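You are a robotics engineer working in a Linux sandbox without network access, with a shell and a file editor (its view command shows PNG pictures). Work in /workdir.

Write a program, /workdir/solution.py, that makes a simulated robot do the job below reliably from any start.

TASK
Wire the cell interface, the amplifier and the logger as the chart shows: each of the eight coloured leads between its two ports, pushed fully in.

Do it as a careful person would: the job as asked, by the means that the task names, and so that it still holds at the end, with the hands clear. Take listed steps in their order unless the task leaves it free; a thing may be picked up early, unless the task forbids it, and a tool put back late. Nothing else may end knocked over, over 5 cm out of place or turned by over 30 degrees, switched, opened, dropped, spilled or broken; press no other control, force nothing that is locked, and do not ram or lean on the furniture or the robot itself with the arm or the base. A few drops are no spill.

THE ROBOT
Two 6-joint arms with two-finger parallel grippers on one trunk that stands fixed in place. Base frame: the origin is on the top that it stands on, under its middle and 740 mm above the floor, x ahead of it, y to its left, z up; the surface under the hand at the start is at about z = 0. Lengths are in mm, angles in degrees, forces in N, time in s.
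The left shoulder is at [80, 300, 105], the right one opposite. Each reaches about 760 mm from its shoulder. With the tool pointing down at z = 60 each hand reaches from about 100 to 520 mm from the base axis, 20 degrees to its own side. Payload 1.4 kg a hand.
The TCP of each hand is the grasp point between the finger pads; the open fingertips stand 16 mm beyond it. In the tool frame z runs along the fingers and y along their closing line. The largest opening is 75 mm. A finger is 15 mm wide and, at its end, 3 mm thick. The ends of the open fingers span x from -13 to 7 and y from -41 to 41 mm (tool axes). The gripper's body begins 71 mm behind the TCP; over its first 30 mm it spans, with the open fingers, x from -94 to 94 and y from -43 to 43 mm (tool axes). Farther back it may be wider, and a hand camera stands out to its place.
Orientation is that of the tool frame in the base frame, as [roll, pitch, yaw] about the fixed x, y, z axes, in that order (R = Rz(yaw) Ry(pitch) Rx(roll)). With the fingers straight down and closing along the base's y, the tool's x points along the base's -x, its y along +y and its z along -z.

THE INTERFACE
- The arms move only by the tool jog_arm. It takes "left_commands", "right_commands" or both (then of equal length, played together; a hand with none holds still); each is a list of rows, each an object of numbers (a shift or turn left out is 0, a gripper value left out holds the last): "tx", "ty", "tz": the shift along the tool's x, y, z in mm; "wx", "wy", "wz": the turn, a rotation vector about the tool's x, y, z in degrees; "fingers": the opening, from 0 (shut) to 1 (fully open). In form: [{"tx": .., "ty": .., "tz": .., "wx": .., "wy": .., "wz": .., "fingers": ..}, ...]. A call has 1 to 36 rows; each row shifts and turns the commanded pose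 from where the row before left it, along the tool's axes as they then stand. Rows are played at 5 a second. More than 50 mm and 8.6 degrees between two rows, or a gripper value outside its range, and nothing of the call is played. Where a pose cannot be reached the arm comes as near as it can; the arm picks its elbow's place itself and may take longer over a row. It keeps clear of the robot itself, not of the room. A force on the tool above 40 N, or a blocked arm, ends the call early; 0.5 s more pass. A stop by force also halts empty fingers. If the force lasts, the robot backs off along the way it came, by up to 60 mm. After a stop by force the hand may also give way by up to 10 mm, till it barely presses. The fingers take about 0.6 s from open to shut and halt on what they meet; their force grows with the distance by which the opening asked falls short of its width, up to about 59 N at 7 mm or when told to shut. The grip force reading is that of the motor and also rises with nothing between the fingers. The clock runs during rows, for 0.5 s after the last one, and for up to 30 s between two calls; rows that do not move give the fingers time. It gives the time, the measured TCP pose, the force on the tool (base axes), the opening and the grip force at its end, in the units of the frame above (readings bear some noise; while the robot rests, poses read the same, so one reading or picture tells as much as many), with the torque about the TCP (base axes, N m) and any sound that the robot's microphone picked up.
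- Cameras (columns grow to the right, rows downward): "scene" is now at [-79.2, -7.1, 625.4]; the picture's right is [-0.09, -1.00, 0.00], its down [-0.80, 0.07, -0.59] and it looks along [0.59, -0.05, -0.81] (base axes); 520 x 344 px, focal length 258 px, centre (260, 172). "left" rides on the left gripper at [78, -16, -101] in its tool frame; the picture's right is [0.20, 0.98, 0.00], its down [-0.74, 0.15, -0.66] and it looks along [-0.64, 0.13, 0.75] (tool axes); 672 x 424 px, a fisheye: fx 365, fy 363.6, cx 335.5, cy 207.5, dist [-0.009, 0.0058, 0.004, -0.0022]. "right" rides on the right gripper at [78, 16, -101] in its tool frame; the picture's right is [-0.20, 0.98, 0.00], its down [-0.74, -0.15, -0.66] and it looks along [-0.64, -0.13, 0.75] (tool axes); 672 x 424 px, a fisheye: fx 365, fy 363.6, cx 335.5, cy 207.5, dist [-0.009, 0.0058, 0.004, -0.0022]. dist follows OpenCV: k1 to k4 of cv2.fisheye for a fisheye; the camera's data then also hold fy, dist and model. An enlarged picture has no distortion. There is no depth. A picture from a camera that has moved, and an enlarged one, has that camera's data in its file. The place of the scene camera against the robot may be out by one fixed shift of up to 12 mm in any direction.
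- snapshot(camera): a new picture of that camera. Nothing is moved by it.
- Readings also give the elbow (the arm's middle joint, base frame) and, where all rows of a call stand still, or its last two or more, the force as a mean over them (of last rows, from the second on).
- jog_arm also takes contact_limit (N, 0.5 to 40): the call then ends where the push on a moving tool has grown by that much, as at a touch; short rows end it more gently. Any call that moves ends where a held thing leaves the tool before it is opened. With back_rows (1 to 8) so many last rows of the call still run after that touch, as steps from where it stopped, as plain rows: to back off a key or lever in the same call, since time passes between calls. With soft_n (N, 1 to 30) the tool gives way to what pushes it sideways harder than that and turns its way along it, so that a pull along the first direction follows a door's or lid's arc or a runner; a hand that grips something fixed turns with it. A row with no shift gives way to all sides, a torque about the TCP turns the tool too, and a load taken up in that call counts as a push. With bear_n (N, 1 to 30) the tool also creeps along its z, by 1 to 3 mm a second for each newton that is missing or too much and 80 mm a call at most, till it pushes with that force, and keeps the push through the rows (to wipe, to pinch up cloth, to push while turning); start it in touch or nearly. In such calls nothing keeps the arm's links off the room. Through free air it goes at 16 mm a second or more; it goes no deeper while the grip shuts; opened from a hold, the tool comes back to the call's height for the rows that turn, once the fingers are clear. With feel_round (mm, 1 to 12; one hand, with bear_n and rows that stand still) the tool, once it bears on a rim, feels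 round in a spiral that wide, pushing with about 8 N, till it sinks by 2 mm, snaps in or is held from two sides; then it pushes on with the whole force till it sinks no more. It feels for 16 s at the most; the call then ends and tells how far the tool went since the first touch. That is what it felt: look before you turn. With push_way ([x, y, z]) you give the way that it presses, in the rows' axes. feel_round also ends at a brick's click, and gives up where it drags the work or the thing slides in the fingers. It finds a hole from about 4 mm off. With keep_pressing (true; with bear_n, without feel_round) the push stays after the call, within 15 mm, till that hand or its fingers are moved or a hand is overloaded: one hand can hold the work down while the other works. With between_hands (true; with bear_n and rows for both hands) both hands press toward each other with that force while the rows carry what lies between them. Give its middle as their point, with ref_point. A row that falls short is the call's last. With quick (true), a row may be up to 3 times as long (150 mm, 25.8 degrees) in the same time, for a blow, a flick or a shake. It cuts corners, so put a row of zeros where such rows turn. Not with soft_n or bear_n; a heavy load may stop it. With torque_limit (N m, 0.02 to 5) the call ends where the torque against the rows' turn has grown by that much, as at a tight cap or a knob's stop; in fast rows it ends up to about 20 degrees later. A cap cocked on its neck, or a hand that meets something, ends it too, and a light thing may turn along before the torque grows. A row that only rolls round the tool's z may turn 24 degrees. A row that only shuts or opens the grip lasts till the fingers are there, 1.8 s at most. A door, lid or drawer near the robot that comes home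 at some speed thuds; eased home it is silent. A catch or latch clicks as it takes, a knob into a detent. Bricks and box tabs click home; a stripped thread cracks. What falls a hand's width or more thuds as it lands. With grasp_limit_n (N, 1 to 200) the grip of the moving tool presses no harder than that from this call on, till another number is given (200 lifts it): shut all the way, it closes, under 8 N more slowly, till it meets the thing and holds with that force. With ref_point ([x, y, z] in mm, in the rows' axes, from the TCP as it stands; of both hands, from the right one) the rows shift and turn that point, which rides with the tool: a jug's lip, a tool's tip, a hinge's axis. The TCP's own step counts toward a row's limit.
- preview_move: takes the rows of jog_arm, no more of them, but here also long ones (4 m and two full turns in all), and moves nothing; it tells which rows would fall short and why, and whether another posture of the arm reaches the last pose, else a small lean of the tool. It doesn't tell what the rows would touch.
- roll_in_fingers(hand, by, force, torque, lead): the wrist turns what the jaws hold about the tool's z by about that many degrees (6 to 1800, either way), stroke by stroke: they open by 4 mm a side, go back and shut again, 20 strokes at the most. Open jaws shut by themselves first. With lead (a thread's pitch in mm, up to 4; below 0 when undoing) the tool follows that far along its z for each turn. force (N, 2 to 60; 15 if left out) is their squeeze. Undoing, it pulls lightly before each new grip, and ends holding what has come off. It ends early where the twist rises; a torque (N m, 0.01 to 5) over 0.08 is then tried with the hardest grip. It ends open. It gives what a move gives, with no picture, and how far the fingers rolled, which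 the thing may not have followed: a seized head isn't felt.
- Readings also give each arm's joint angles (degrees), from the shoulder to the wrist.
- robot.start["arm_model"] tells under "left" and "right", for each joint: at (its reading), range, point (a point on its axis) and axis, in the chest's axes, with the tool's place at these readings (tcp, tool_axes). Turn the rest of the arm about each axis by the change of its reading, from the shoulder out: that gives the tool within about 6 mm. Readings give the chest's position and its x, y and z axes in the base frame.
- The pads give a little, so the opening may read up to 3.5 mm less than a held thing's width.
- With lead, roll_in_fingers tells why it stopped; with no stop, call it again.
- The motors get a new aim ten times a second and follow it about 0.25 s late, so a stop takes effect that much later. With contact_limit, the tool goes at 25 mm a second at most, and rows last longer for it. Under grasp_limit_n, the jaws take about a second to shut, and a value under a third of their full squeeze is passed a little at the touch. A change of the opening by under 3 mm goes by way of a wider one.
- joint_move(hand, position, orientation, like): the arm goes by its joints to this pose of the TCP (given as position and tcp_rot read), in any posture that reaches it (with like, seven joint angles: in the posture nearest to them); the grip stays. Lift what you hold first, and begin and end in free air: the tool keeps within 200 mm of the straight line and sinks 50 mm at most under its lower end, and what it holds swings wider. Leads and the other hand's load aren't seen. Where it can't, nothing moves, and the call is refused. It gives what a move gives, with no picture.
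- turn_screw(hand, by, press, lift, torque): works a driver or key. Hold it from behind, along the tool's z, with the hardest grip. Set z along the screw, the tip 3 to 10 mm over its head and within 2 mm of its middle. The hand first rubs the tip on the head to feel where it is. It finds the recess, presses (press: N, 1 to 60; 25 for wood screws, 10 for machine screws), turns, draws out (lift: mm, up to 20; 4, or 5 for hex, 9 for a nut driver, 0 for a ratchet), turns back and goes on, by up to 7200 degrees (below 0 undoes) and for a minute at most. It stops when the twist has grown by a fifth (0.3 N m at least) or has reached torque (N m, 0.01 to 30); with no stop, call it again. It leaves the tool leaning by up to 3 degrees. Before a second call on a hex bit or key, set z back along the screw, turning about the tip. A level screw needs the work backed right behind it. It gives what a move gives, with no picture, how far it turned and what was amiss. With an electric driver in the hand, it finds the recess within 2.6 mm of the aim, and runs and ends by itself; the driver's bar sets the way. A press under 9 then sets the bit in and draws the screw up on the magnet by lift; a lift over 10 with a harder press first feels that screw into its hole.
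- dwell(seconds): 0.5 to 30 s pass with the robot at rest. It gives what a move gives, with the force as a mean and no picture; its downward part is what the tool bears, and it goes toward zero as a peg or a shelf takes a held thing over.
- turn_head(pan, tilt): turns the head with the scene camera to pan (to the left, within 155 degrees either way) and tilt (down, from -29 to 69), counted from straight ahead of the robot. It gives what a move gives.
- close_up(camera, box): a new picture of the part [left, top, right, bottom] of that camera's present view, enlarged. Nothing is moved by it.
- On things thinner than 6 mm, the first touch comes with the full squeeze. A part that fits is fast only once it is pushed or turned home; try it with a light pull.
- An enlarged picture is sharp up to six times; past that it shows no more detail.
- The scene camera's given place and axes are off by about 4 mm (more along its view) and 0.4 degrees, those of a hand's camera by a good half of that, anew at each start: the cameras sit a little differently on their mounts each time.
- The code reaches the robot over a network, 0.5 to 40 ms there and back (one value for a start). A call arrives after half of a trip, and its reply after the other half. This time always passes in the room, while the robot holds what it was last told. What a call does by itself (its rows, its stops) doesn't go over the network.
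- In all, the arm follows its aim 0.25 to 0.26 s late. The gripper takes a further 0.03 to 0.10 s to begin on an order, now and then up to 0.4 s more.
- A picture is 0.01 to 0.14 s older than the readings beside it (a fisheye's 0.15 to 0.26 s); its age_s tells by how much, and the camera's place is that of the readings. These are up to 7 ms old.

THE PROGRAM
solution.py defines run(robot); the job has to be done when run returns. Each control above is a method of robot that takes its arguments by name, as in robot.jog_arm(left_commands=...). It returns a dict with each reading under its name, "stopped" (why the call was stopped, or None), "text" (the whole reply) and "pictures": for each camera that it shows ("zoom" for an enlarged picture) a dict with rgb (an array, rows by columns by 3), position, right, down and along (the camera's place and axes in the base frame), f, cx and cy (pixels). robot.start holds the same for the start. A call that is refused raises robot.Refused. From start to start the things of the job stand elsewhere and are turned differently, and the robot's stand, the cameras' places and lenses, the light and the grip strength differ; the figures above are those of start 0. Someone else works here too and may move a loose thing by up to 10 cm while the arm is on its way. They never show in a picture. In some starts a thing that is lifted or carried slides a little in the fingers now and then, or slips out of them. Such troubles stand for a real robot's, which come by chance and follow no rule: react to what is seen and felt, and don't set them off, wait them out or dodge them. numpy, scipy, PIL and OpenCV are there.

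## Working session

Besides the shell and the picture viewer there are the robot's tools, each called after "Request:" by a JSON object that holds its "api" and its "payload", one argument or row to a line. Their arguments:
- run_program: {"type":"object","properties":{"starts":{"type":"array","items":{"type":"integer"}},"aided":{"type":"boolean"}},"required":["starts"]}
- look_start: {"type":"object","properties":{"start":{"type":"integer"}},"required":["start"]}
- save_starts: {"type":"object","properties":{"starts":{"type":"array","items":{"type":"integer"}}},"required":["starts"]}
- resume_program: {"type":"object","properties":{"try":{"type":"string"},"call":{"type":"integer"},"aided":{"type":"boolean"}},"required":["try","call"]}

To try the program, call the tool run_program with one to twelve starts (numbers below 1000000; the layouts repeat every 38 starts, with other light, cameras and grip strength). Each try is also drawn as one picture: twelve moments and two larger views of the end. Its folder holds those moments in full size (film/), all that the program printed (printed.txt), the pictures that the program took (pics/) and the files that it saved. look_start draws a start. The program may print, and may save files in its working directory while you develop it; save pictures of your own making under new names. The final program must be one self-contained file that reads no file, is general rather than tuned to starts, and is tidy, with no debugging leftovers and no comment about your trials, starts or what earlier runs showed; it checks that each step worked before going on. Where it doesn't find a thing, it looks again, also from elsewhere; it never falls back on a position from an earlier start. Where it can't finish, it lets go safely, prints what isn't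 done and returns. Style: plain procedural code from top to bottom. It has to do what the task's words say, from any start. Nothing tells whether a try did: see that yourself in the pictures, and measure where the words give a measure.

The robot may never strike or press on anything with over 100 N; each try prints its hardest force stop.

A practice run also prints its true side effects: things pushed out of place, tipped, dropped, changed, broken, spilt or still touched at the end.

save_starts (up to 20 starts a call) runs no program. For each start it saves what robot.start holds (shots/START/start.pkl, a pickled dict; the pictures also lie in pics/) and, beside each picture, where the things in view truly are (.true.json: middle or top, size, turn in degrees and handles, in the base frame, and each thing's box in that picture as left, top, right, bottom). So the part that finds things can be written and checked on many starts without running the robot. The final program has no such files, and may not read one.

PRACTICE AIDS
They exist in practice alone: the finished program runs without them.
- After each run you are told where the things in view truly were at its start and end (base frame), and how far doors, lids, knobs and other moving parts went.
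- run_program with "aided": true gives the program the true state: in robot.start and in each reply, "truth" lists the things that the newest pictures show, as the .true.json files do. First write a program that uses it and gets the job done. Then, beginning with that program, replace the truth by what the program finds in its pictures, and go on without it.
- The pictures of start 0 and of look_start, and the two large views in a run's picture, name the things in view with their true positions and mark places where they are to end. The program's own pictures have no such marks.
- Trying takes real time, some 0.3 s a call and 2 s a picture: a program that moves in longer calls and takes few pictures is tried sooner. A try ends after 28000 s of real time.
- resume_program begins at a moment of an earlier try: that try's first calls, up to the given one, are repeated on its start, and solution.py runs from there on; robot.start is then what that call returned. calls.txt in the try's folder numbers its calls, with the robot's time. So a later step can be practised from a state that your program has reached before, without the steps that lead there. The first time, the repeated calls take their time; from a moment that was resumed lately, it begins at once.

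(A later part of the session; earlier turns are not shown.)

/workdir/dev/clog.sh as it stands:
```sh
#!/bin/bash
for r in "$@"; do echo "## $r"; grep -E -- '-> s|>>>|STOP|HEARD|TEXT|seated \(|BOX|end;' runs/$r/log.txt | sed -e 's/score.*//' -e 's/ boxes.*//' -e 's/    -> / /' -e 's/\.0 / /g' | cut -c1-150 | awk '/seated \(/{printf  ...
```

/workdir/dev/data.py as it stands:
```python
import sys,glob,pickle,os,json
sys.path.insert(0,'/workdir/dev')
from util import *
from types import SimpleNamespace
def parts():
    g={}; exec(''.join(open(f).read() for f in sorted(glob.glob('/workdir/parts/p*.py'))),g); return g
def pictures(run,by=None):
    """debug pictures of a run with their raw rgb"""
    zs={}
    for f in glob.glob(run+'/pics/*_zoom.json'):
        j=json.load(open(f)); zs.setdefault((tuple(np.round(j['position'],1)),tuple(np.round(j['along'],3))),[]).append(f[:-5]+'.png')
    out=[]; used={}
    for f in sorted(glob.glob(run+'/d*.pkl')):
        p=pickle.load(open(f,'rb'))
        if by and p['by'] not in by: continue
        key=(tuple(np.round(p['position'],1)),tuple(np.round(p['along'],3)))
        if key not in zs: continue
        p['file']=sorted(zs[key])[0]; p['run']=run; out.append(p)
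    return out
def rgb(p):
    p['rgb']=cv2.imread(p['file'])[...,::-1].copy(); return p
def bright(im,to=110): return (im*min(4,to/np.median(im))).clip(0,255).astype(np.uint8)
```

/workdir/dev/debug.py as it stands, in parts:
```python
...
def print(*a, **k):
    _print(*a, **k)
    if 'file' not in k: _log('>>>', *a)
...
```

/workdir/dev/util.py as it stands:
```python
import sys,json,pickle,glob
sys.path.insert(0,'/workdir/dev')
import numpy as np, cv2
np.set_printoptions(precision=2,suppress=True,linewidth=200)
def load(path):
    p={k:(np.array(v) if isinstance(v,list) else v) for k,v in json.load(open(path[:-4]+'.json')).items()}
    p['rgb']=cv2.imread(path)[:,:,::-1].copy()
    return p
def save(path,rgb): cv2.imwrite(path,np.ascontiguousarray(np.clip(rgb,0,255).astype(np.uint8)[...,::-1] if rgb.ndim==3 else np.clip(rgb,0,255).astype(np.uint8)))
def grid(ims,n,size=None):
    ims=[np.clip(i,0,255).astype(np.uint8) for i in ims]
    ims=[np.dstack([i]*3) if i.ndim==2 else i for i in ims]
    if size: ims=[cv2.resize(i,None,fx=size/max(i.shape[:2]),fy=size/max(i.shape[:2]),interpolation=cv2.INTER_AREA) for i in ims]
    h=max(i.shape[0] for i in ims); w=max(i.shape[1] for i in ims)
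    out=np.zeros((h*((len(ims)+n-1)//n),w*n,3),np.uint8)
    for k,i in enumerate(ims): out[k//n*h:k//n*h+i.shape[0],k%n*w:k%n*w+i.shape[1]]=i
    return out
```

Request:
{"api": "run_program", "payload": {
  "starts": [79,80,81,82,86,92,95,98,65,66,67,107]
}}

```text
start 79: the program ran to its end; ended at 1231 s after 868 calls; force stops 0; side effects: none; picture: runs/053_start79/film.png
truly, at the start (base frame, mm): yellow lead middle [190.0, 288.0, 3.0]; yellow plug middle [178.0, 471.0, 7.0], turned -72.0 degrees; yellow plug middle [200.0, 106.0, 7.0], turned -108.0 degrees; purple lead middle [261.0, 320.0, 3.0]; purple plug middle [268.0, 503.0, 7.0], turned -78.0 degrees; purple plug middle [252.0, 138.0, 7.0], turned -114.0 degrees; white lead middle [305.0, 310.0, 3.0]; white plug middle [304.0, 493.0, 7.0], turned -69.0 degrees; white plug middle [304.0, 128.0, 7.0], turned -106.0 degrees; red lead middle [373.0, 288.0, 3.0]; red plug middle [403.0, 470.0, 7.0], turned -25.0 degrees; red plug middle [383.0, 105.0, 7.0], turned -124.0 degrees; green lead middle [123.0, -84.0, 3.0]; green plug middle [64.0, 89.0, 7.0], turned -50.0 degrees; green plug middle [181.0, -257.0, 7.0], turned -87.0 degrees; black lead middle [214.0, -172.0, 3.0]
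truly, at the end (base frame, mm): yellow lead middle [318.0, 138.0, 28.0]; yellow plug middle [399.0, 17.0, 42.0], turned 58.0 degrees; yellow plug middle [372.0, 276.0, 42.0], turned -99.0 degrees; purple lead middle [316.0, 60.0, 23.0]; purple plug middle [384.0, 181.0, 42.0], turned 86.0 degrees; purple plug middle [398.0, -15.0, 42.0], turned -100.0 degrees; white lead middle [303.0, -134.0, 22.0]; white plug middle [398.0, -79.0, 42.0], turned 54.0 degrees; white plug middle [399.0, -173.0, 42.0], turned 5.0 degrees; red lead middle [312.0, 216.0, 20.0]; red plug middle [399.0, 81.0, 42.0], turned -87.0 degrees; red plug middle [364.0, 340.0, 42.0], turned 99.0 degrees; green lead middle [325.0, 126.0, 34.0]; green plug middle [398.0, 49.0, 42.0], turned -90.0 degrees; green plug middle [376.0, 244.0, 42.0], turned -55.0 degrees; black lead middle [307.0, -162.0, 25.0]
white lead: the plug is not seen well in the fingers
all eight leads are fully in

start 80: the program ran to its end; ended at 976 s after 726 calls; force stops 0; side effects: none; picture: runs/053_start80/film.png
truly, at the start (base frame, mm): yellow lead middle [197.0, 125.0, 3.0]; yellow plug middle [213.0, 307.0, 7.0], turned -81.0 degrees; yellow plug middle [179.0, -57.0, 7.0], turned -117.0 degrees; purple lead middle [252.0, 161.0, 3.0]; purple plug middle [269.0, 342.0, 7.0], turned -81.0 degrees; purple plug middle [234.0, -21.0, 7.0], turned -117.0 degrees; white lead middle [392.0, 195.0, 3.0]; white plug middle [400.0, 378.0, 7.0], turned -72.0 degrees; white plug middle [382.0, 13.0, 7.0], turned -108.0 degrees; red lead middle [335.0, 201.0, 3.0]; red plug middle [331.0, 384.0, 7.0], turned -72.0 degrees; red plug middle [336.0, 19.0, 7.0], turned -109.0 degrees; green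 lead middle [154.0, -306.0, 3.0]; green plug middle [177.0, -124.0, 7.0], turned -76.0 degrees; green plug middle [130.0, -486.0, 7.0], turned -113.0 degrees; black lead middle [242.0, -298.0, 3.0]
truly, at the end (base frame, mm): yellow lead middle [323.0, -10.0, 30.0]; yellow plug middle [398.0, -133.0, 42.0], turned 42.0 degrees; purple lead middle [313.0, -71.0, 23.0]; purple plug middle [398.0, -165.0, 42.0], turned 65.0 degrees; white lead middle [308.0, -277.0, 20.0]; white plug middle [399.0, -323.0, 42.0], turned -40.0 degrees; white plug middle [398.0, -229.0, 42.0], turned -144.0 degrees; red lead middle [323.0, 58.0, 25.0]; red plug middle [399.0, 185.0, 42.0], turned -52.0 degrees; red plug middle [399.0, -69.0, 42.0], turned 146.0 degrees; green lead middle [307.0, -9.0, 30.0]; green plug middle [399.0, 89.0, 42.0], turned 99.0 degrees; black lead middle [297.0, -310.0, 22.0]; black plug middle [399.0, -261.0, 42.0], turned 55.0 degrees; black plug middle [399.0, -355.0, 42.0], turned 116.0 degrees; orange lead middle [307.0, 57.0, 22.0]
all eight leads are fully in

start 81: the program ran to its end; ended at 1514 s after 1055 calls; force stops 0; side effects: none; picture: runs/053_start81/film.png
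truly, at the start (base frame, mm): yellow lead middle [201.0, 197.0, 3.0]; yellow plug middle [229.0, 378.0, 7.0], turned -85.0 degrees; yellow plug middle [171.0, 17.0, 7.0], turned -120.0 degrees; purple lead middle [264.0, 343.0, 3.0]; purple plug middle [271.0, 526.0, 7.0], turned -78.0 degrees; purple plug middle [255.0, 161.0, 7.0], turned -114.0 degrees; white lead middle [382.0, 245.0, 5.0]; white plug middle [401.0, 428.0, 7.0], turned -85.0 degrees; white plug middle [386.0, 63.0, 7.0], turned 57.0 degrees; red lead middle [356.0, 324.0, 3.0]; red plug middle [354.0, 506.0, 7.0], turned -72.0 degrees; red plug middle [355.0, 141.0, 7.0], turned 106.0 degrees; green lead middle [234.0, -296.0, 3.0]; green plug middle [226.0, -110.0, 7.0], turned -9.0 degrees; green plug middle [305.0, -466.0, 7.0], turned -141.0 degrees; black lead middle [213.0, -117.0, 3.0]
truly, at the end (base frame, mm): yellow lead middle [326.0, 141.0, 28.0]; yellow plug middle [399.0, 271.0, 42.0], turned 7.0 degrees; yellow plug middle [399.0, 17.0, 42.0], turned -130.0 degrees; purple lead middle [322.0, 60.0, 27.0]; purple plug middle [399.0, 175.0, 42.0], turned 76.0 degrees; purple plug middle [398.0, -15.0, 42.0], turned -111.0 degrees; white lead middle [303.0, -139.0, 24.0]; white plug middle [398.0, -173.0, 42.0], turned 87.0 degrees; white plug middle [398.0, -79.0, 42.0], turned -136.0 degrees; red lead middle [325.0, 208.0, 22.0]; red plug middle [399.0, 335.0, 42.0], turned -65.0 degrees; red plug middle [399.0, 81.0, 42.0], turned 136.0 degrees; green lead middle [317.0, 149.0, 33.0]; green plug middle [399.0, 239.0, 42.0], turned -84.0 degrees; green plug middle [398.0, 49.0, 42.0], turned 168.0 degrees; black lead middle [297.0, -160.0, 22.0]
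blue lead: there is no room for the hand
blue lead: there is no room for the hand
blue lead: there is no room for the hand
blue lead: there is no room for the hand
blue lead: there is no room for the hand
blue lead: there is no room for the hand
green lead: there is no room for the hand
green lead: there is no room for the hand
green lead: there is no room for the hand
green lead: there is no room for the hand
all eight leads are fully in

start 82: the program ran to its end; ended at 1115 s after 817 calls; force stops 0; side effects: none; picture: runs/053_start82/film.png
truly, at the start (base frame, mm): yellow lead middle [98.0, 73.0, 3.0]; yellow plug middle [140.0, 251.0, 7.0], turned -90.0 degrees; yellow plug middle [53.0, -104.0, 7.0], turned -125.0 degrees; purple lead middle [216.0, 160.0, 3.0]; purple plug middle [244.0, 340.0, 7.0], turned -85.0 degrees; purple plug middle [187.0, -20.0, 7.0], turned -120.0 degrees; white lead middle [280.0, 128.0, 3.0]; white plug middle [278.0, 310.0, 7.0], turned -68.0 degrees; white plug middle [281.0, -55.0, 7.0], turned -105.0 degrees; red lead middle [370.0, 121.0, 3.0]; red plug middle [375.0, 304.0, 7.0], turned -68.0 degrees; red plug middle [376.0, -61.0, 7.0], turned -112.0 degrees; green lead middle [244.0, -405.0, 4.0]; green plug middle [222.0, -227.0, 7.0], turned -73.0 degrees; green plug middle [249.0, -586.0, 7.0], turned -158.0 degrees; black lead middle [262.0, -315.0, 3.0]
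truly, at the end (base frame, mm): yellow lead middle [318.0, -6.0, 34.0]; yellow plug middle [379.0, 123.0, 42.0], turned -20.0 degrees; yellow plug middle [399.0, -133.0, 42.0], turned -28.0 degrees; purple lead middle [311.0, -87.0, 25.0]; purple plug middle [384.0, 28.0, 42.0], turned 68.0 degrees; purple plug middle [398.0, -165.0, 42.0], turned -144.0 degrees; white lead middle [308.0, -278.0, 20.0]; white plug middle [398.0, -323.0, 42.0], turned 13.0 degrees; white plug middle [399.0, -229.0, 42.0], turned -176.0 degrees; red lead middle [315.0, 51.0, 23.0]; red plug middle [399.0, -69.0, 42.0], turned 89.0 degrees; red plug middle [375.0, 187.0, 42.0], turned 159.0 degrees; green lead middle [307.0, -9.0, 21.0]; green plug middle [398.0, -101.0, 42.0], turned 15.0 degrees; green plug middle [381.0, 91.0, 42.0], turned -156.0 degrees; black lead middle [303.0, -308.0, 31.0]
red lead: there is no room for the hand
all eight leads are fully in

start 86: the program ran to its end; ended at 938 s after 704 calls; force stops 0; side effects: none; picture: runs/053_start86/film.png
truly, at the start (base frame, mm): yellow lead middle [142.0, 107.0, 3.0]; yellow plug middle [172.0, 287.0, 7.0], turned -85.0 degrees; yellow plug middle [110.0, -73.0, 7.0], turned -121.0 degrees; purple lead middle [207.0, 121.0, 3.0]; purple plug middle [212.0, 304.0, 7.0], turned -78.0 degrees; purple plug middle [200.0, -61.0, 7.0], turned -113.0 degrees; white lead middle [248.0, 80.0, 3.0]; white plug middle [246.0, 262.0, 7.0], turned -68.0 degrees; white plug middle [249.0, -103.0, 7.0], turned -105.0 degrees; red lead middle [314.0, 128.0, 3.0]; red plug middle [342.0, 309.0, 7.0], turned -82.0 degrees; red plug middle [285.0, -52.0, 7.0], turned -119.0 degrees; green lead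 middle [157.0, -289.0, 3.0]; green plug middle [161.0, -106.0, 7.0], turned -70.0 degrees; green plug middle [152.0, -471.0, 7.0], turned -107.0 degrees; black lead middle [211.0, -373.0, 3.0]
truly, at the end (base frame, mm): yellow lead middle [274.0, -59.0, 40.0]; yellow plug middle [349.0, -183.0, 42.0], turned -135.0 degrees; yellow plug middle [349.0, 71.0, 42.0], turned -99.0 degrees; purple lead middle [267.0, -125.0, 25.0]; purple plug middle [348.0, -215.0, 42.0], turned 88.0 degrees; purple plug middle [349.0, -25.0, 42.0], turned -108.0 degrees; white lead middle [241.0, -325.0, 21.0]; white plug middle [348.0, -279.0, 42.0], turned 20.0 degrees; white plug middle [335.0, -380.0, 42.0], turned -158.0 degrees; red lead middle [271.0, 8.0, 32.0]; red plug middle [349.0, 135.0, 42.0], turned -73.0 degrees; red plug middle [348.0, -119.0, 42.0], turned 133.0 degrees; green lead middle [264.0, -56.0, 26.0]; green plug middle [349.0, -151.0, 42.0], turned 68.0 degrees; green plug middle [348.0, 39.0, 42.0], turned -131.0 degrees; black lead middle [252.0, -361.0, 19.0]
all eight leads are fully in

start 92: the program ran to its end; ended at 1072 s after 786 calls; force stops 0; side effects: none; picture: runs/053_start92/film.png
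truly, at the start (base frame, mm): yellow lead middle [156.0, 191.0, 3.0]; yellow plug middle [213.0, 364.0, 7.0], turned -94.0 degrees; yellow plug middle [97.0, 18.0, 7.0], turned -130.0 degrees; purple lead middle [262.0, 275.0, 3.0]; purple plug middle [257.0, 457.0, 7.0], turned -74.0 degrees; purple plug middle [265.0, 93.0, 7.0], turned -110.0 degrees; white lead middle [378.0, 235.0, 3.0]; white plug middle [377.0, 417.0, 7.0], turned -69.0 degrees; white plug middle [377.0, 52.0, 7.0], turned -105.0 degrees; red lead middle [343.0, 229.0, 3.0]; red plug middle [347.0, 411.0, 7.0], turned -74.0 degrees; red plug middle [337.0, 46.0, 7.0], turned -111.0 degrees; green lead middle [165.0, -182.0, 3.0]; green plug middle [150.0, 0.0, 7.0], turned -65.0 degrees; black lead middle [255.0, -239.0, 3.0]; black plug middle [252.0, -57.0, 7.0], turned -68.0 degrees
truly, at the end (base frame, mm): yellow lead middle [317.0, 97.0, 33.0]; yellow plug middle [386.0, 229.0, 42.0], turned 81.0 degrees; yellow plug middle [398.0, -33.0, 42.0], turned 173.0 degrees; purple lead middle [315.0, 18.0, 25.0]; purple plug middle [386.0, 134.0, 42.0], turned 80.0 degrees; purple plug middle [399.0, -65.0, 42.0], turned -138.0 degrees; white lead middle [300.0, -179.0, 17.0]; white plug middle [398.0, -129.0, 42.0], turned 49.0 degrees; white plug middle [398.0, -223.0, 42.0], turned 90.0 degrees; red lead middle [320.0, 164.0, 24.0]; red plug middle [386.0, 293.0, 42.0], turned -75.0 degrees; red plug middle [399.0, 31.0, 42.0], turned 149.0 degrees; green lead middle [309.0, 96.0, 24.0]; green plug middle [398.0, -1.0, 42.0], turned -22.0 degrees; green plug middle [386.0, 198.0, 42.0], turned 148.0 degrees; black lead middle [297.0, -210.0, 24.0]
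white lead: the plug is not seen well in the fingers
all eight leads are fully in

start 95: the program ran to its end; ended at 1009 s after 734 calls; force stops 0; side effects: none; picture: runs/053_start95/film.png
truly, at the start (base frame, mm): yellow lead middle [147.0, 151.0, 3.0]; yellow plug middle [196.0, 327.0, 7.0], turned -90.0 degrees; yellow plug middle [96.0, -24.0, 7.0], turned -127.0 degrees; purple lead middle [207.0, 211.0, 3.0]; purple plug middle [255.0, 387.0, 7.0], turned -91.0 degrees; purple plug middle [157.0, 35.0, 7.0], turned -127.0 degrees; white lead middle [306.0, 243.0, 3.0]; white plug middle [309.0, 425.0, 7.0], turned -70.0 degrees; white plug middle [302.0, 61.0, 7.0], turned -107.0 degrees; red lead middle [363.0, 91.0, 3.0]; red plug middle [341.0, 272.0, 7.0], turned -66.0 degrees; red plug middle [383.0, -91.0, 7.0], turned -103.0 degrees; green lead middle [148.0, -245.0, 3.0]; green plug middle [155.0, -62.0, 7.0], turned -71.0 degrees; black lead middle [194.0, -211.0, 3.0]; black plug middle [204.0, -29.0, 7.0], turned -72.0 degrees
truly, at the end (base frame, mm): yellow lead middle [323.0, 44.0, 37.0]; yellow plug middle [398.0, -83.0, 42.0], turned -31.0 degrees; yellow plug middle [399.0, 170.0, 42.0], turned 37.0 degrees; purple lead middle [308.0, -22.0, 26.0]; purple plug middle [398.0, -115.0, 42.0], turned 113.0 degrees; purple plug middle [399.0, 74.0, 42.0], turned -119.0 degrees; white lead middle [308.0, -228.0, 20.0]; white plug middle [398.0, -273.0, 42.0], turned 33.0 degrees; white plug middle [398.0, -179.0, 42.0], turned -135.0 degrees; red lead middle [330.0, 107.0, 18.0]; red plug middle [399.0, -19.0, 42.0], turned -3.0 degrees; red plug middle [399.0, 234.0, 42.0], turned 132.0 degrees; green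 lead middle [308.0, 43.0, 22.0]; green plug middle [399.0, 138.0, 42.0], turned 19.0 degrees; black lead middle [307.0, -259.0, 22.0]; black plug middle [398.0, -305.0, 42.0], turned 15.0 degrees
all eight leads are fully in

start 98: the program ran to its end; ended at 1008 s after 751 calls; force stops 0; side effects: none; picture: runs/053_start98/film.png
truly, at the start (base frame, mm): yellow lead middle [118.0, 51.0, 3.0]; yellow plug middle [126.0, 233.0, 7.0], turned -78.0 degrees; yellow plug middle [109.0, -131.0, 7.0], turned -114.0 degrees; purple lead middle [211.0, 84.0, 3.0]; purple plug middle [163.0, 261.0, 7.0], turned -61.0 degrees; purple plug middle [257.0, -92.0, 7.0], turned -97.0 degrees; white lead middle [312.0, 120.0, 3.0]; white plug middle [309.0, 302.0, 7.0], turned -68.0 degrees; white plug middle [314.0, -63.0, 7.0], turned -104.0 degrees; red lead middle [385.0, 118.0, 3.0]; red plug middle [437.0, 293.0, 7.0], turned -83.0 degrees; red plug middle [351.0, -61.0, 7.0], turned -129.0 degrees; green lead middle [177.0, -380.0, 3.0]; green plug middle [215.0, -201.0, 7.0], turned -81.0 degrees; green plug middle [137.0, -557.0, 7.0], turned -118.0 degrees; black lead middle [248.0, -363.0, 3.0]
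truly, at the end (base frame, mm): yellow lead middle [318.0, -58.0, 30.0]; yellow plug middle [398.0, -183.0, 42.0], turned -35.0 degrees; yellow plug middle [383.0, 72.0, 42.0], turned 111.0 degrees; purple lead middle [303.0, -120.0, 28.0]; purple plug middle [399.0, -215.0, 42.0], turned 35.0 degrees; purple plug middle [390.0, -24.0, 42.0], turned -49.0 degrees; white lead middle [298.0, -326.0, 22.0]; white plug middle [399.0, -279.0, 42.0], turned 66.0 degrees; white plug middle [399.0, -373.0, 42.0], turned 150.0 degrees; red lead middle [313.0, 5.0, 21.0]; red plug middle [378.0, 136.0, 42.0], turned 35.0 degrees; red plug middle [399.0, -119.0, 42.0], turned -136.0 degrees; green lead middle [311.0, -61.0, 25.0]; green plug middle [399.0, -151.0, 42.0], turned -3.0 degrees; green plug middle [385.0, 40.0, 42.0], turned -139.0 degrees; black lead middle [306.0, -357.0, 24.0]
all eight leads are fully in

start 65: the program ran to its end; ended at 994 s after 739 calls; force stops 0; side effects: none; picture: runs/053_start65/film.png
truly, at the start (base frame, mm): yellow lead middle [122.0, 90.0, 3.0]; yellow plug middle [133.0, 272.0, 7.0], turned -79.0 degrees; yellow plug middle [110.0, -92.0, 7.0], turned -115.0 degrees; purple lead middle [180.0, 180.0, 3.0]; purple plug middle [176.0, -2.0, 7.0], turned -112.0 degrees; white lead middle [264.0, 190.0, 3.0]; white plug middle [276.0, 372.0, 7.0], turned -73.0 degrees; white plug middle [251.0, 8.0, 7.0], turned -109.0 degrees; red lead middle [355.0, 202.0, 3.0]; red plug middle [358.0, 384.0, 7.0], turned -74.0 degrees; red plug middle [350.0, 19.0, 7.0], turned -111.0 degrees; green lead middle [279.0, -191.0, 3.0]; green plug middle [311.0, -13.0, 7.0], turned -85.0 degrees; green plug middle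 [236.0, -362.0, 7.0], turned -115.0 degrees; black lead middle [238.0, -273.0, 3.0]; black plug middle [219.0, -93.0, 7.0], turned -68.0 degrees
truly, at the end (base frame, mm): yellow lead middle [323.0, 45.0, 39.0]; yellow plug middle [399.0, -83.0, 42.0], turned -61.0 degrees; yellow plug middle [399.0, 171.0, 42.0], turned 100.0 degrees; purple lead middle [310.0, -21.0, 25.0]; purple plug middle [398.0, -115.0, 42.0], turned 10.0 degrees; purple plug middle [398.0, 75.0, 42.0], turned -143.0 degrees; white lead middle [308.0, -228.0, 20.0]; white plug middle [399.0, -273.0, 42.0], turned -32.0 degrees; white plug middle [398.0, -179.0, 42.0], turned -149.0 degrees; red lead middle [328.0, 108.0, 23.0]; red plug middle [399.0, -19.0, 42.0], turned -26.0 degrees; red plug middle [399.0, 235.0, 42.0], turned 116.0 degrees; green lead middle [308.0, 43.0, 21.0]; green plug middle [399.0, 139.0, 42.0], turned 55.0 degrees; green plug middle [398.0, -51.0, 42.0], turned -120.0 degrees; black lead middle [307.0, -259.0, 22.0]
all eight leads are fully in

start 66: the program ran to its end; ended at 1039 s after 752 calls; force stops 0; side effects: none; picture: runs/053_start66/film.png
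truly, at the start (base frame, mm): yellow lead middle [178.0, 241.0, 3.0]; yellow plug middle [202.0, 421.0, 7.0], turned -87.0 degrees; yellow plug middle [162.0, 59.0, 7.0], turned -116.0 degrees; purple lead middle [208.0, 128.0, 3.0]; purple plug middle [262.0, 302.0, 7.0], turned -100.0 degrees; purple plug middle [150.0, -45.0, 7.0], turned -130.0 degrees; white lead middle [283.0, 212.0, 3.0]; white plug middle [288.0, 395.0, 7.0], turned -71.0 degrees; white plug middle [276.0, 30.0, 7.0], turned -107.0 degrees; red lead middle [343.0, 259.0, 3.0]; red plug middle [341.0, 441.0, 7.0], turned -73.0 degrees; red plug middle [343.0, 76.0, 7.0], turned -110.0 degrees; green lead middle [219.0, -181.0, 3.0]; green plug middle [222.0, 2.0, 7.0], turned -70.0 degrees; green plug middle [214.0, -363.0, 7.0], turned -107.0 degrees; black lead middle [297.0, -304.0, 5.0]
truly, at the end (base frame, mm): yellow lead middle [320.0, 93.0, 37.0]; yellow plug middle [384.0, 220.0, 42.0], turned 40.0 degrees; yellow plug middle [399.0, -33.0, 42.0], turned -73.0 degrees; purple lead middle [319.0, 7.0, 24.0]; purple plug middle [397.0, 125.0, 42.0], turned 74.0 degrees; purple plug middle [399.0, -65.0, 42.0], turned -126.0 degrees; white lead middle [305.0, -190.0, 37.0]; white plug middle [398.0, -129.0, 42.0], turned 67.0 degrees; white plug middle [399.0, -223.0, 42.0], turned -154.0 degrees; red lead middle [325.0, 141.0, 22.0]; red plug middle [375.0, 283.0, 42.0], turned 98.0 degrees; red plug middle [399.0, 31.0, 42.0], turned 93.0 degrees; green lead middle [311.0, 105.0, 26.0]; green plug middle [388.0, 188.0, 42.0], turned -37.0 degrees; green plug middle [398.0, -1.0, 42.0], turned 96.0 degrees; black lead middle [309.0, -210.0, 19.0]
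all eight leads are fully in

start 67: the program ran to its end; ended at 1049 s after 761 calls; force stops 0; side effects: none; picture: runs/053_start67/film.png
truly, at the start (base frame, mm): yellow lead middle [150.0, 150.0, 3.0]; yellow plug middle [206.0, 324.0, 7.0], turned -94.0 degrees; yellow plug middle [93.0, -23.0, 7.0], turned -130.0 degrees; purple lead middle [384.0, 89.0, 3.0]; purple plug middle [386.0, 271.0, 7.0], turned -77.0 degrees; purple plug middle [381.0, -94.0, 7.0], turned -112.0 degrees; white lead middle [294.0, 172.0, 4.0]; white plug middle [293.0, 355.0, 7.0], turned -61.0 degrees; white plug middle [294.0, -10.0, 7.0], turned -168.0 degrees; red lead middle [331.0, 240.0, 3.0]; red plug middle [324.0, 423.0, 7.0], turned -74.0 degrees; red plug middle [332.0, 58.0, 7.0], turned -102.0 degrees; green lead middle [224.0, -182.0, 3.0]; green plug middle [251.0, 0.0, 7.0], turned -60.0 degrees; green plug middle [222.0, -364.0, 7.0], turned -115.0 degrees; black lead middle [260.0, -273.0, 3.0]
truly, at the end (base frame, mm): yellow lead middle [320.0, 43.0, 30.0]; yellow plug middle [398.0, 170.0, 42.0], turned 83.0 degrees; yellow plug middle [398.0, -83.0, 42.0], turned 179.0 degrees; purple lead middle [319.0, -16.0, 16.0]; purple plug middle [398.0, -115.0, 42.0], turned 43.0 degrees; purple plug middle [399.0, 75.0, 42.0], turned 142.0 degrees; white lead middle [304.0, -222.0, 20.0]; white plug middle [391.0, -273.0, 42.0], turned -5.0 degrees; white plug middle [398.0, -179.0, 42.0], turned 177.0 degrees; red lead middle [323.0, 108.0, 25.0]; red plug middle [399.0, 235.0, 42.0], turned -76.0 degrees; red plug middle [399.0, -19.0, 42.0], turned 159.0 degrees; green lead middle [312.0, 47.0, 28.0]; green plug middle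 [398.0, -51.0, 42.0], turned -5.0 degrees; green plug middle [399.0, 139.0, 42.0], turned 124.0 degrees; black lead middle [301.0, -252.0, 22.0]
yellow lead: the panel is not seen well
all eight leads are fully in

start 107: the program ran to its end; ended at 1037 s after 744 calls; force stops 0; side effects: none; picture: runs/053_start107/film.png
truly, at the start (base frame, mm): yellow lead middle [166.0, 291.0, 3.0]; yellow plug middle [192.0, 471.0, 7.0], turned -88.0 degrees; yellow plug middle [136.0, 113.0, 7.0], turned -115.0 degrees; purple lead middle [149.0, 195.0, 4.0]; purple plug middle [154.0, 13.0, 7.0], turned -115.0 degrees; white lead middle [348.0, 312.0, 3.0]; white plug middle [389.0, 490.0, 7.0], turned -82.0 degrees; white plug middle [306.0, 135.0, 7.0], turned -118.0 degrees; red lead middle [394.0, 339.0, 3.0]; red plug middle [435.0, 516.0, 7.0], turned -86.0 degrees; red plug middle [350.0, 161.0, 7.0], turned -123.0 degrees; green lead middle [201.0, -85.0, 7.0]; green plug middle [253.0, 89.0, 7.0], turned -105.0 degrees; green plug middle [146.0, -260.0, 7.0], turned -91.0 degrees; black lead middle [243.0, -162.0, 3.0]; black plug middle [240.0, 21.0, 7.0], turned -87.0 degrees
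truly, at the end (base frame, mm): yellow lead middle [322.0, 145.0, 28.0]; yellow plug middle [399.0, 271.0, 42.0], turned -66.0 degrees; yellow plug middle [399.0, 17.0, 42.0], turned -85.0 degrees; purple lead middle [312.0, 80.0, 23.0]; purple plug middle [398.0, -15.0, 42.0], turned -6.0 degrees; purple plug middle [399.0, 175.0, 42.0], turned -62.0 degrees; white lead middle [302.0, -135.0, 24.0]; white plug middle [399.0, -173.0, 42.0], turned -4.0 degrees; white plug middle [398.0, -79.0, 42.0], turned -128.0 degrees; red lead middle [327.0, 208.0, 19.0]; red plug middle [399.0, 335.0, 42.0], turned 9.0 degrees; red plug middle [399.0, 81.0, 42.0], turned 162.0 degrees; green lead middle [312.0, 154.0, 27.0]; green plug middle [399.0, 49.0, 42.0], turned -64.0 degrees; green plug middle [399.0, 239.0, 42.0], turned 96.0 degrees; black lead middle [305.0, -158.0, 31.0]
all eight leads are fully in
```

```bash
cd /workdir && dev/clog.sh 053_start81 053_start79 | cut -c1-135 | grep -vE 'cost [0-9]{1,2} port' ; grep -B2 'no room' runs/053_start81/log.txt runs/053_start82/log.txt | grep lying | cut -c1-140; grep -B5 'not seen well' runs/053_start{79,92,67}/log.txt | cut -c10-160
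```

```text
## 053_start81

[42 t50] s2 white [400. 422.] 81 left grasp 0 4 cost 2005 MOVE to [270. 100.] -75 land 178 445 105 cpu 2.1
[69 t104] s3 white [194. 440.] 90 left grasp 0 42 cost 1070 port (1, 6) land 296 178 65 cpu 1.4 =>12.62
[151 t210] s5 orange [ 402. -414.] -84 right grasp 0 42 cost 2126 port (1, 0) land 148 -104 -97 cpu 2.2 =>13.06
[229 t316] s7 red [352. 498.] 90 left grasp 0 42 cost 2288 port (0, 0) land 277 74 -69 cpu 2.3 =>13.56
[304 t413] s9 blue [331. -18.] 84 right grasp 0 42 cost 2691 MOVE to [ 270. -357.] -90 land 270 0 90 cpu 1.9
[331 t462] s10 blue [265.  -6.] 90 right grasp 0 42 cost 1281 port (1, 5) land 219 -297 -81 cpu 2.1 =>12.87
[372 t528] >>> blue lead: there is no room for the hand
[384 t536] s12 blue [ 248. -297.] -81 left grasp 24 42 cost 345 port (0, 4)  cpu 0.7
[386 t546] >>> blue lead: there is no room for the hand
[398 t554] s13 blue [ 248. -297.] -81 right grasp 0 42 cost 591 MOVE to [ 289.3 -237.3] -70  cpu 0.9
[423 t590] s14 blue [ 291. -247.] -48 left grasp 0 42 cost 436 port (0, 4)  cpu 0.7
[425 t599] >>> blue lead: there is no room for the hand
[437 t609] s15 blue [ 291. -247.] -48 left grasp -24 42 cost 675 port (0, 4)  cpu 0.7
[439 t618] >>> blue lead: there is no room for the hand
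[451 t626] s16 blue [ 291. -247.] -48 right grasp 0 42 cost 1032 MOVE to [ 289.3 -237.3] -70  cpu 1.0
[476 t661] s17 blue [ 290. -246.] -51 left grasp 24 42 cost 1131 port (0, 4)  cpu 1.4
[478 t672] >>> blue lead: there is no room for the hand
[490 t683] s18 blue [ 290. -246.] -51 left grasp -12 42 cost 1333 port (0, 4)  cpu 0.9
[492 t692] >>> blue lead: there is no room for the hand
[504 t704] s19 blue [ 290. -246.] -51 right grasp 0 42 cost 1671 MOVE to [ 289.3 -237.3] -70  cpu 0.9
[529 t739] s20 blue [ 290. -244.] -48 left grasp 12 42 cost 1905 port (0, 4)  cpu 1.3 =>13.58
[567 t788] s21 black [235.  58.] 81 right grasp 0 42 cost 2700 port (1, 7) land 366 -362 -49 cpu 2.1 =>13.69
[646 t893] s23 purple [269. 518.] 87 left grasp 0 42 cost 2702 port (0, 5) land 295 432 65 cpu 1.2 =>13.56
[728 t1003] s25 yellow [226. 371.] 81 left grasp 0 42 cost 3018 port (0, 2) land 202 511 85 cpu 2.4 =>13.46
[809 t1118] s27 green [ 220. -122.] 96 right grasp 0 42 cost 3018 MOVE to [ 270. -350.] -75 land 178 -5 105 cpu 2.1
[836 t1171] s28 green [148. -11.] 96 right grasp 0 42 cost 1358 MOVE to [ 270. -300.] -75 land 178 45 105 cpu 2.1
[863 t1223] s29 green [ 274. -306.] -54 right grasp 0 42 cost 1340 MOVE to [177.6  94.8] 105 land 270 -250 -75 cpu 3.0
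[890 t1275] s30 green [ 270. -257.] -69 left grasp 0 42 cost 1180 port (0, 3) land 313 496 61 cpu 1.6
[892 t1286] >>> green lead: there is no room for the hand
[904 t1294] s31 green [ 270. -256.] -72 left grasp -24 42 cost 1522 port (0, 3) land 367 486 49 cpu 2.6
[906 t1305] >>> green lead: there is no room for the hand
[918 t1316] s32 green [ 270. -257.] -69 left grasp 24 42 cost 1785 port (0, 3) land 257 493 73 cpu 2.6
[920 t1327] >>> green lead: there is no room for the hand
[932 t1339] s33 green [ 270. -257.] -69 left grasp -12 42 cost 2111 port (0, 3) land 313 496 61 cpu 2.9
[934 t1351] >>> green lead: there is no room for the hand
[946 t1359] s34 green [177.  92.] 105 right grasp 0 42 cost 2260 port (1, 2) land 200 -195 -85 cpu 2.8 =>13.00
[1055 t1514] >>> all eight leads are fully in
[1055 t1514] end; real 2131 s, cpu 213 s
## 053_start79

[42 t50] s2 orange [ 422. -439.] -72 right grasp 0 42 cost 1930 port (1, 0) land 253 -146 -73 cpu 2.6 =>13.15
[122 t157] s4 red [398. 460.] 84 left grasp 0 4 cost 2191 MOVE to [230. 407.] 90 land 230 50 -90 cpu 2.3
[149 t206] s5 red [230. 408.] 84 left grasp 0 42 cost 810 port (1, 1) land 234 -174 -77 cpu 1.2 =>13.47
[228 t310] s7 blue [ 332. -352.] -81 right grasp 0 42 cost 2627 MOVE to [270.  50.] 90 land 270 -307 -90 cpu 3.4
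[255 t361] s8 blue [272.  47.] 90 right grasp 0 42 cost 1282 port (1, 5) land 213 -297 -81 cpu 1.9 =>13.40
[328 t462] s10 purple [264. 495.] 87 left grasp 0 42 cost 2738 port (0, 5) land 258 429 69 cpu 2.0 =>13.55
[405 t567] s12 white [302. 487.] 87 left grasp 0 22 cost 2783 MOVE to [270. 400.] 75 land 178 55 -105 cpu 0.9
[432 t612] s13 white [272. 402.] 69 left grasp 0 42 cost 1128 port (1, 6) land 193 159 85 cpu 0.9 =>12.54
[473 t668] s14 white [200. 166.] 105 right grasp 0 42 cost 141 port (2, 0)  cpu 0.7
[488 t700] >>> white lead: the plug is not seen well in the fingers
[505 t719] s15 white [ 272. -324.] -54 right grasp 0 42 cost 179 port (2, 0)  cpu 0.6 =>13.09
[541 t761] s16 black [234.   2.] 78 right grasp 0 42 cost 2996 port (2, 1) land 191 32 85 cpu 1.1 =>13.67
[615 t864] s18 yellow [188. 106.] -87 left grasp 0 42 cost 3096 port (0, 2) land 209 518 77 cpu 1.3 =>13.61
[699 t975] s20 green [56. 84.] 108 left grasp 194 42 cost 3604 MOVE to [190. 157.] 90 land 190 -200 -90 cpu 1.3
[726 t1022] s21 green [193. 160.] 90 left grasp 180 42 cost 1477 MOVE to [190. 157.] 90 land 190 -200 -90 cpu 1.7
[752 t1072] s22 green [ 190. -181.] -81 left grasp 0 42 cost 1097 port (0, 3) land 287 492 61 cpu 1.4 =>13.57
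[868 t1231] >>> all eight leads are fully in
[868 t1231] end; real 1896 s, cpu 142 s
runs/053_start81/log.txt-[372 t528]   lying off [ 3.9  1.9  3.8 -0.8  3.4  1.2] score 0.62
runs/053_start81/log.txt-[386 t546]   lying off [ 2.5  2.7  3.7 -0.8  3.5  1.6] score 0.64
runs/053_start81/log.txt-[425 t599]   lying off [ 1.9 -0.6  2.7 -0.7  8.6  0.5] score 0.64
runs/053_start81/log.txt-[439 t618]   lying off [ 2.7 -1.2  3.3 -1.   8.4  0.3] score 0.67
runs/053_start81/log.txt-[478 t672]   lying off [ 2.3 -0.4  3.5 -1.   8.7  4. ] score 0.66
runs/053_start81/log.txt-[492 t692]   lying off [ 3.2  0.   3.5 -2.5  8.6  0.2] score 0.54
runs/053_start81/log.txt-[892 t1286]   lying off [ 1.7  1.   4.4 -0.9  8.5  2.7] score 0.60
runs/053_start81/log.txt-[906 t1305]   lying off [ 2.8  0.2  2.5 -1.4  8.5  5.3] score 0.61
runs/053_start81/log.txt-[920 t1327]   lying off [ 0.6  0.8  3.9 -1.   8.7  3.1] score 0.61
runs/053_start81/log.txt-[934 t1351]   lying off [ 2.2  0.4  3.7 -1.1  8.5  2.7] score 0.62
runs/053_start82/log.txt-[124 t168]   lying off [-1.7  0.8 -1.6  0.7 -0.4  3. ] score 0.73
start79/log.txt-[478 t685]   settle <lambda> 1.3 -> 1.6
start79/log.txt-[481 t689]   shut 12.9 off [ 0.2 -0.2 -0.1] z 13.2
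start79/log.txt-[481 t689]   bring pivot [333.5 -82.7  41. ]
start79/log.txt-[485 t698]   port (2, 0) off [-0.2 -2.5  0.5 -0.2 -0.1 -0.2] share 1.00
start79/log.txt-[485 t698]   tip [-20.2   0.2  12.7] rot [-0.3  1.2  0. ] slip [-0.8 -0.9  1.4  1.1] sh 0.62 1.00
start79/log.txt:[488 t700] >>> white lead: the plug is not seen well in the fingers

start92/log.txt-[341 t463] == step 10 seated 7 plugs whi(190,141,108|1.90)
start92/log.txt-[341 t463]    -> s10 white [190. 141.] 108 right grasp 0 42 cost 0 port (2, 0)  cpu 0.6
start92/log.txt-[343 t472]   lying off [-3.8  1.4  2.7  0.9  0.  -3.2] score 0.76
start92/log.txt-[349 t479]   shut 12.7 off [-0.7  0.3 -1. ] z 9.7
start92/log.txt-[349 t479]   bring pivot [ 345.3 -121.6   41. ]
start92/log.txt:[353 t489] >>> white lead: the plug is not seen well in the fingers

start67/log.txt-[708 t982]   tip [ 4.  -0.   0.1] rot [-0.2  1.2  0.4] slip [-0.3  0.   0.2  0.9] sh 0.62 0.99
start67/log.txt-[709 t984]   PRESS 11 7  read [ 8.5 -1.9 -1. ] [-0.4  0.8  0.2] F [-9.9  5.9  8.8]
start67/log.txt-[710 t985]   PRESS 11 10 SNAP read [12.9 -2.4 -2. ] [-0.3  0.4 -0.3] F [-14.8  -4.7   5.9]
start67/log.txt-[711 t986]   PRESS 13.7 10  read [13.5 -2.2 -1.9] [-0.4  0.8 -0.3] F [-15.9  -5.8   6. ]
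start67/log.txt-[712 t987]   PRESS 13.7 0  read [ 9.5  1.1 -0.3] [0.1 0.8 0.4] F [-4.3 -5.5  1.1]
start67/log.txt:[716 t991] >>> yellow lead: the panel is not seen well
```

```bash
cd /workdir && python - <<'E'
import sys; sys.path.insert(0,'dev')
from data import *
ims=[]
for run,calls in (('053_start79',(485,488)),('053_start92',(353,)),('053_start67',(716,)),('051_start46',None)):
    if calls is None:
        import re
        calls=[int(m) for m in re.findall(r'\[(\d+) t\d+\] >>>.*panel',open('runs/'+run+'/log.txt').read())]
    for f in sorted(glob.glob('runs/'+run+'/d*.pkl')):
        p=pickle.load(open(f,'rb'))
        if p['call'] in calls:
            j=glob.glob(f[:-4]+'_*.jpg')[0]; print(j); ims.append(cv2.resize(cv2.imread(j)[...,::-1],(500,500)))
save('tmp/a.jpg',grid(ims,3))
E
grep -B7 -A1 'not seen well' runs/051_start46/log.txt | cut -c1-150
```

```text
runs/053_start79/d0077_s14_sight_both.jpg
runs/053_start79/d0078_s14_sight_both.jpg
runs/053_start92/d0059_s10_sight_both.jpg
runs/053_start67/d0123_s19_inspect.jpg
runs/051_start46/d0041_s05_sight_both.jpg
runs/051_start46/d0043_s05_inspect.jpg
[186 t251]   PRESS 8 3  read [ 4.2 -0.6  1.4] [-0.4  0.5  0.4] F [-8.9 -4.8  0.2]
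[187 t251]   tip [-0.   2.6  2.2] rot [-0.2  0.5  0.8] slip [-0. -0. -0. -0.] sh 0.55 1.00
[188 t253]   PRESS -10 -2  read [-16.3  -1.5  -5.2] [-0.6  1.4  0.5] F [2.3 4.3 1. ]
[189 t253]   tip [-13.3  -4.7  -6.5] rot [-0.7  1.5  0.1] slip [-0.2  0.   0.   0.2] sh 0.59 1.00
[192 t256]   tip [-3.9 -2.1 -0.5] rot [-0.2  0.  -0.1] slip [ 0.2 -0.  -0.  -0.2] sh 0.60 1.00
[195 t258]   tip [-3.2 -1.   0.3] rot [-0.2  0.1 -0.2] slip [ 0.1 -0.  -0.   0. ] sh 0.59 1.00
[196 t258] FEEL stopped in row 2 (right hand): it sank and bears again, or is held from two sides; the com
[198 t273] >>> red lead: the panel is not seen well
[202 t277]   port (0, 0) off [17.2  8.8  2.7  0.6  0.3 -5.9] share 0.96
[204 t278] >>> red lead: the panel is not seen well
[215 t285] BOX MOVED 0 [15.   8.7 -0.   0.  -0.  -4.1]
```

View /workdir/tmp/a.jpg

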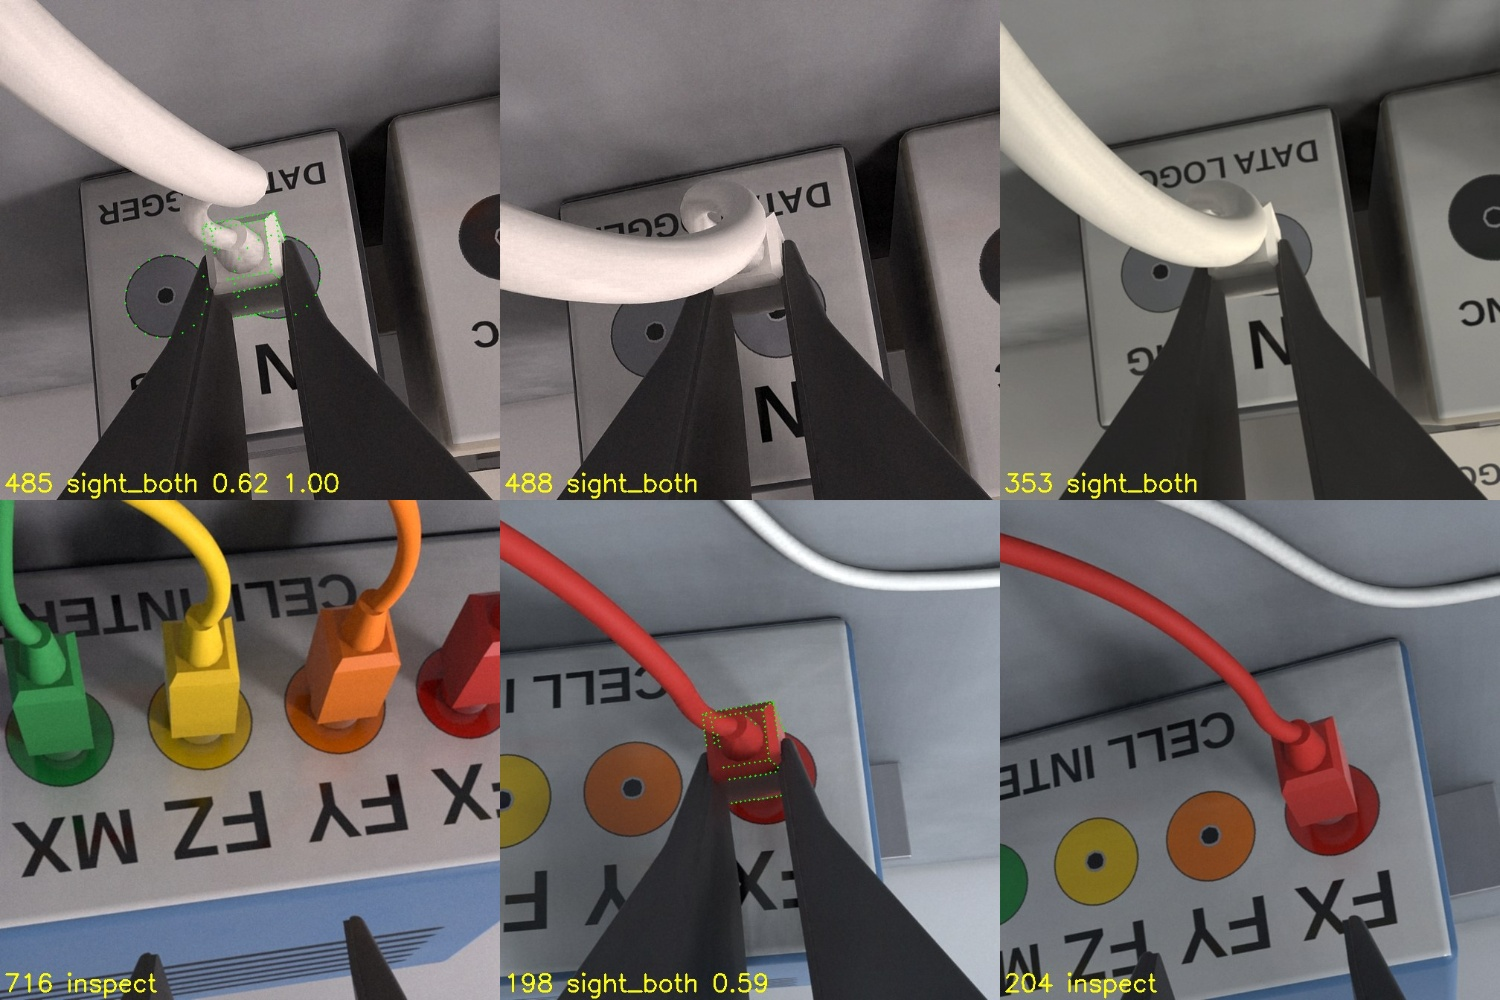

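```bash
cd /workdir && cat > dev/boxes.py <<'E'
import sys,glob,re,numpy as np
rows=[]
for r in sys.argv[1:]:
  for d in sorted(glob.glob('/workdir/runs/%s_start*'%r)):
    L=open(d+'/log.txt').read()
    a=np.array(re.findall(r'belief right.*boxes \[(.*?)\]',L)[0].split(),float); b=np.array(re.findall(r'end;.*boxes \[(.*?)\]',L)[0].split(),float)
    m=(b-a).reshape(3,3); rows.append((np.hypot(m[:,0],m[:,1]).max(),abs(m[:,2]).max(),d.split('/')[-1],L.count('FEEL'),L.count('PRESS -10'),L.count('BOX MOVED'),m.round().astype(int).tolist()))
rows.sort(reverse=True)
for x in rows[:12]: print('%.0f %.0f'%x[:2],*x[2:])
print(len(rows),'runs; feels',sum(x[3] for x in rows),'pull-outs',sum(x[4] for x in rows),'median',np.median([x[0] for x in rows]))
E
python dev/boxes.py 045 051 052 053; grep -A3 FEEL runs/0{45,51,52,53}_start*/log.txt | grep -vE '^--' | cut -c6-150 | grep -E 'FEEL|tip|>>>' | cut -c1-110
```

```text
19 5 051_start46 1 1 4 [[11, 16, -5], [-3, 5, 1], [3, 4, 1]]
7 1 053_start67 0 0 0 [[0, -5, -1], [-2, -4, 0], [-5, -4, 0]]
7 1 045_start48 0 0 0 [[-3, 5, 1], [0, 5, 1], [5, 4, 1]]
6 1 053_start65 0 0 0 [[1, -5, 0], [-2, -4, 0], [-5, -4, -1]]
6 1 051_start49 0 0 0 [[0, -3, -1], [-2, -2, -1], [-5, -2, 0]]
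6 1 053_start86 0 0 0 [[-1, 4, 1], [0, 4, 0], [5, 3, 1]]
5 1 051_start111 0 0 0 [[-5, 2, 1], [-3, 2, 0], [-1, 1, 0]]
5 0 045_start71 0 0 0 [[-2, -2, 0], [-3, -2, 0], [-5, 0, 0]]
5 1 053_start92 0 0 0 [[-4, 2, 1], [-2, 3, 0], [2, 3, 0]]
5 0 045_start94 0 0 0 [[-2, 0, 0], [-2, -1, 0], [-5, 0, 0]]
5 0 051_start45 0 0 0 [[-1, -4, 0], [-2, -3, 0], [-3, -3, 0]]
4 1 045_start73 0 0 0 [[-3, 3, 1], [-1, 4, 0], [2, 3, 0]]
48 runs; feels 10 pull-outs 11 median 3.345105329106505
045_start41/log.txt:[69 t97] FEEL None
045_start41/log.txt-[71 t116]   tip [ 8.   0.3 -0.2] rot [-6.7  9.4  2.3] slip [-2.   0.1  0.5  0.6] sh 0.65 1
045_start42/log.txt:[111 t151] FEEL None
045_start42/log.txt-[113 t171]   tip [ 9.  -0.  -0.4] rot [-0.3 10.5  3.5] slip [-0.2 -0.   0.1 -0.1] sh 0.71 
045_start42/log.txt:[280 t395] FEEL None
045_start42/log.txt-[282 t414]   tip [ 8.9  0.4 -0.1] rot [-0.7  7.5  3.5] slip [ 2.5 -0.5 -0.6 -1.6] sh 0.68 
051_start140/log.txt:[108 t145] FEEL None
051_start140/log.txt-[110 t164]   tip [ 8.3 -0.1 -0.2] rot [ 3.7 10.3 -2.7] slip [-0.2 -0.   0.1 -0.4] sh 0.61
051_start46/log.txt:[196 t258] FEEL stopped in row 2 (right hand): it sank and bears again, or is held from tw
051_start46/log.txt-[198 t273] >>> red lead: the panel is not seen well
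051_start46/log.txt-[204 t278] >>> red lead: the panel is not seen well
052_start55/log.txt:[634 t851] FEEL stopped in row 2 (left hand): it sank and bears again, or is held from two
052_start55/log.txt-[636 t858]   tip [10.1  0.1  0.1] rot [ 1.7  1.5 -1.9] slip [-0.3 -0.   0.3 -1.6] sh 0.68 
052_start62/log.txt:[516 t698] FEEL stopped in row 2 (left hand): it sank and bears again, or is held from two
052_start62/log.txt-[518 t707]   tip [13.1  0.2 -1.2] rot [ 2.   2.  -1.2] slip [ 1.7  0.2 -0.4 -0.8] sh 0.64 
053_start66/log.txt:[78 t105] FEEL stopped in row 2 (right hand): it sank and bears again, or is held from two
053_start66/log.txt-[80 t115]   tip [11.6  0.  -1.7] rot [1.2 4.7 2.8] slip [ 0.  -0.   0.  -0.2] sh 0.68 1.00
053_start82/log.txt:[623 t841] FEEL stopped in row 2 (left hand): it sank and bears again, or is held from two
053_start82/log.txt-[625 t850]   tip [12.4  0.2  0.1] rot [ 1.8  1.6 -1.5] slip [-0.1 -0.   0.  -0.2] sh 0.74 
053_start95/log.txt:[563 t770] FEEL None
053_start95/log.txt-[565 t790]   tip [ 8.9  0.4 -0.4] rot [-2.5 10.4  3.5] slip [-0.2  0.1  0.1 -0.2] sh 0.59 
```

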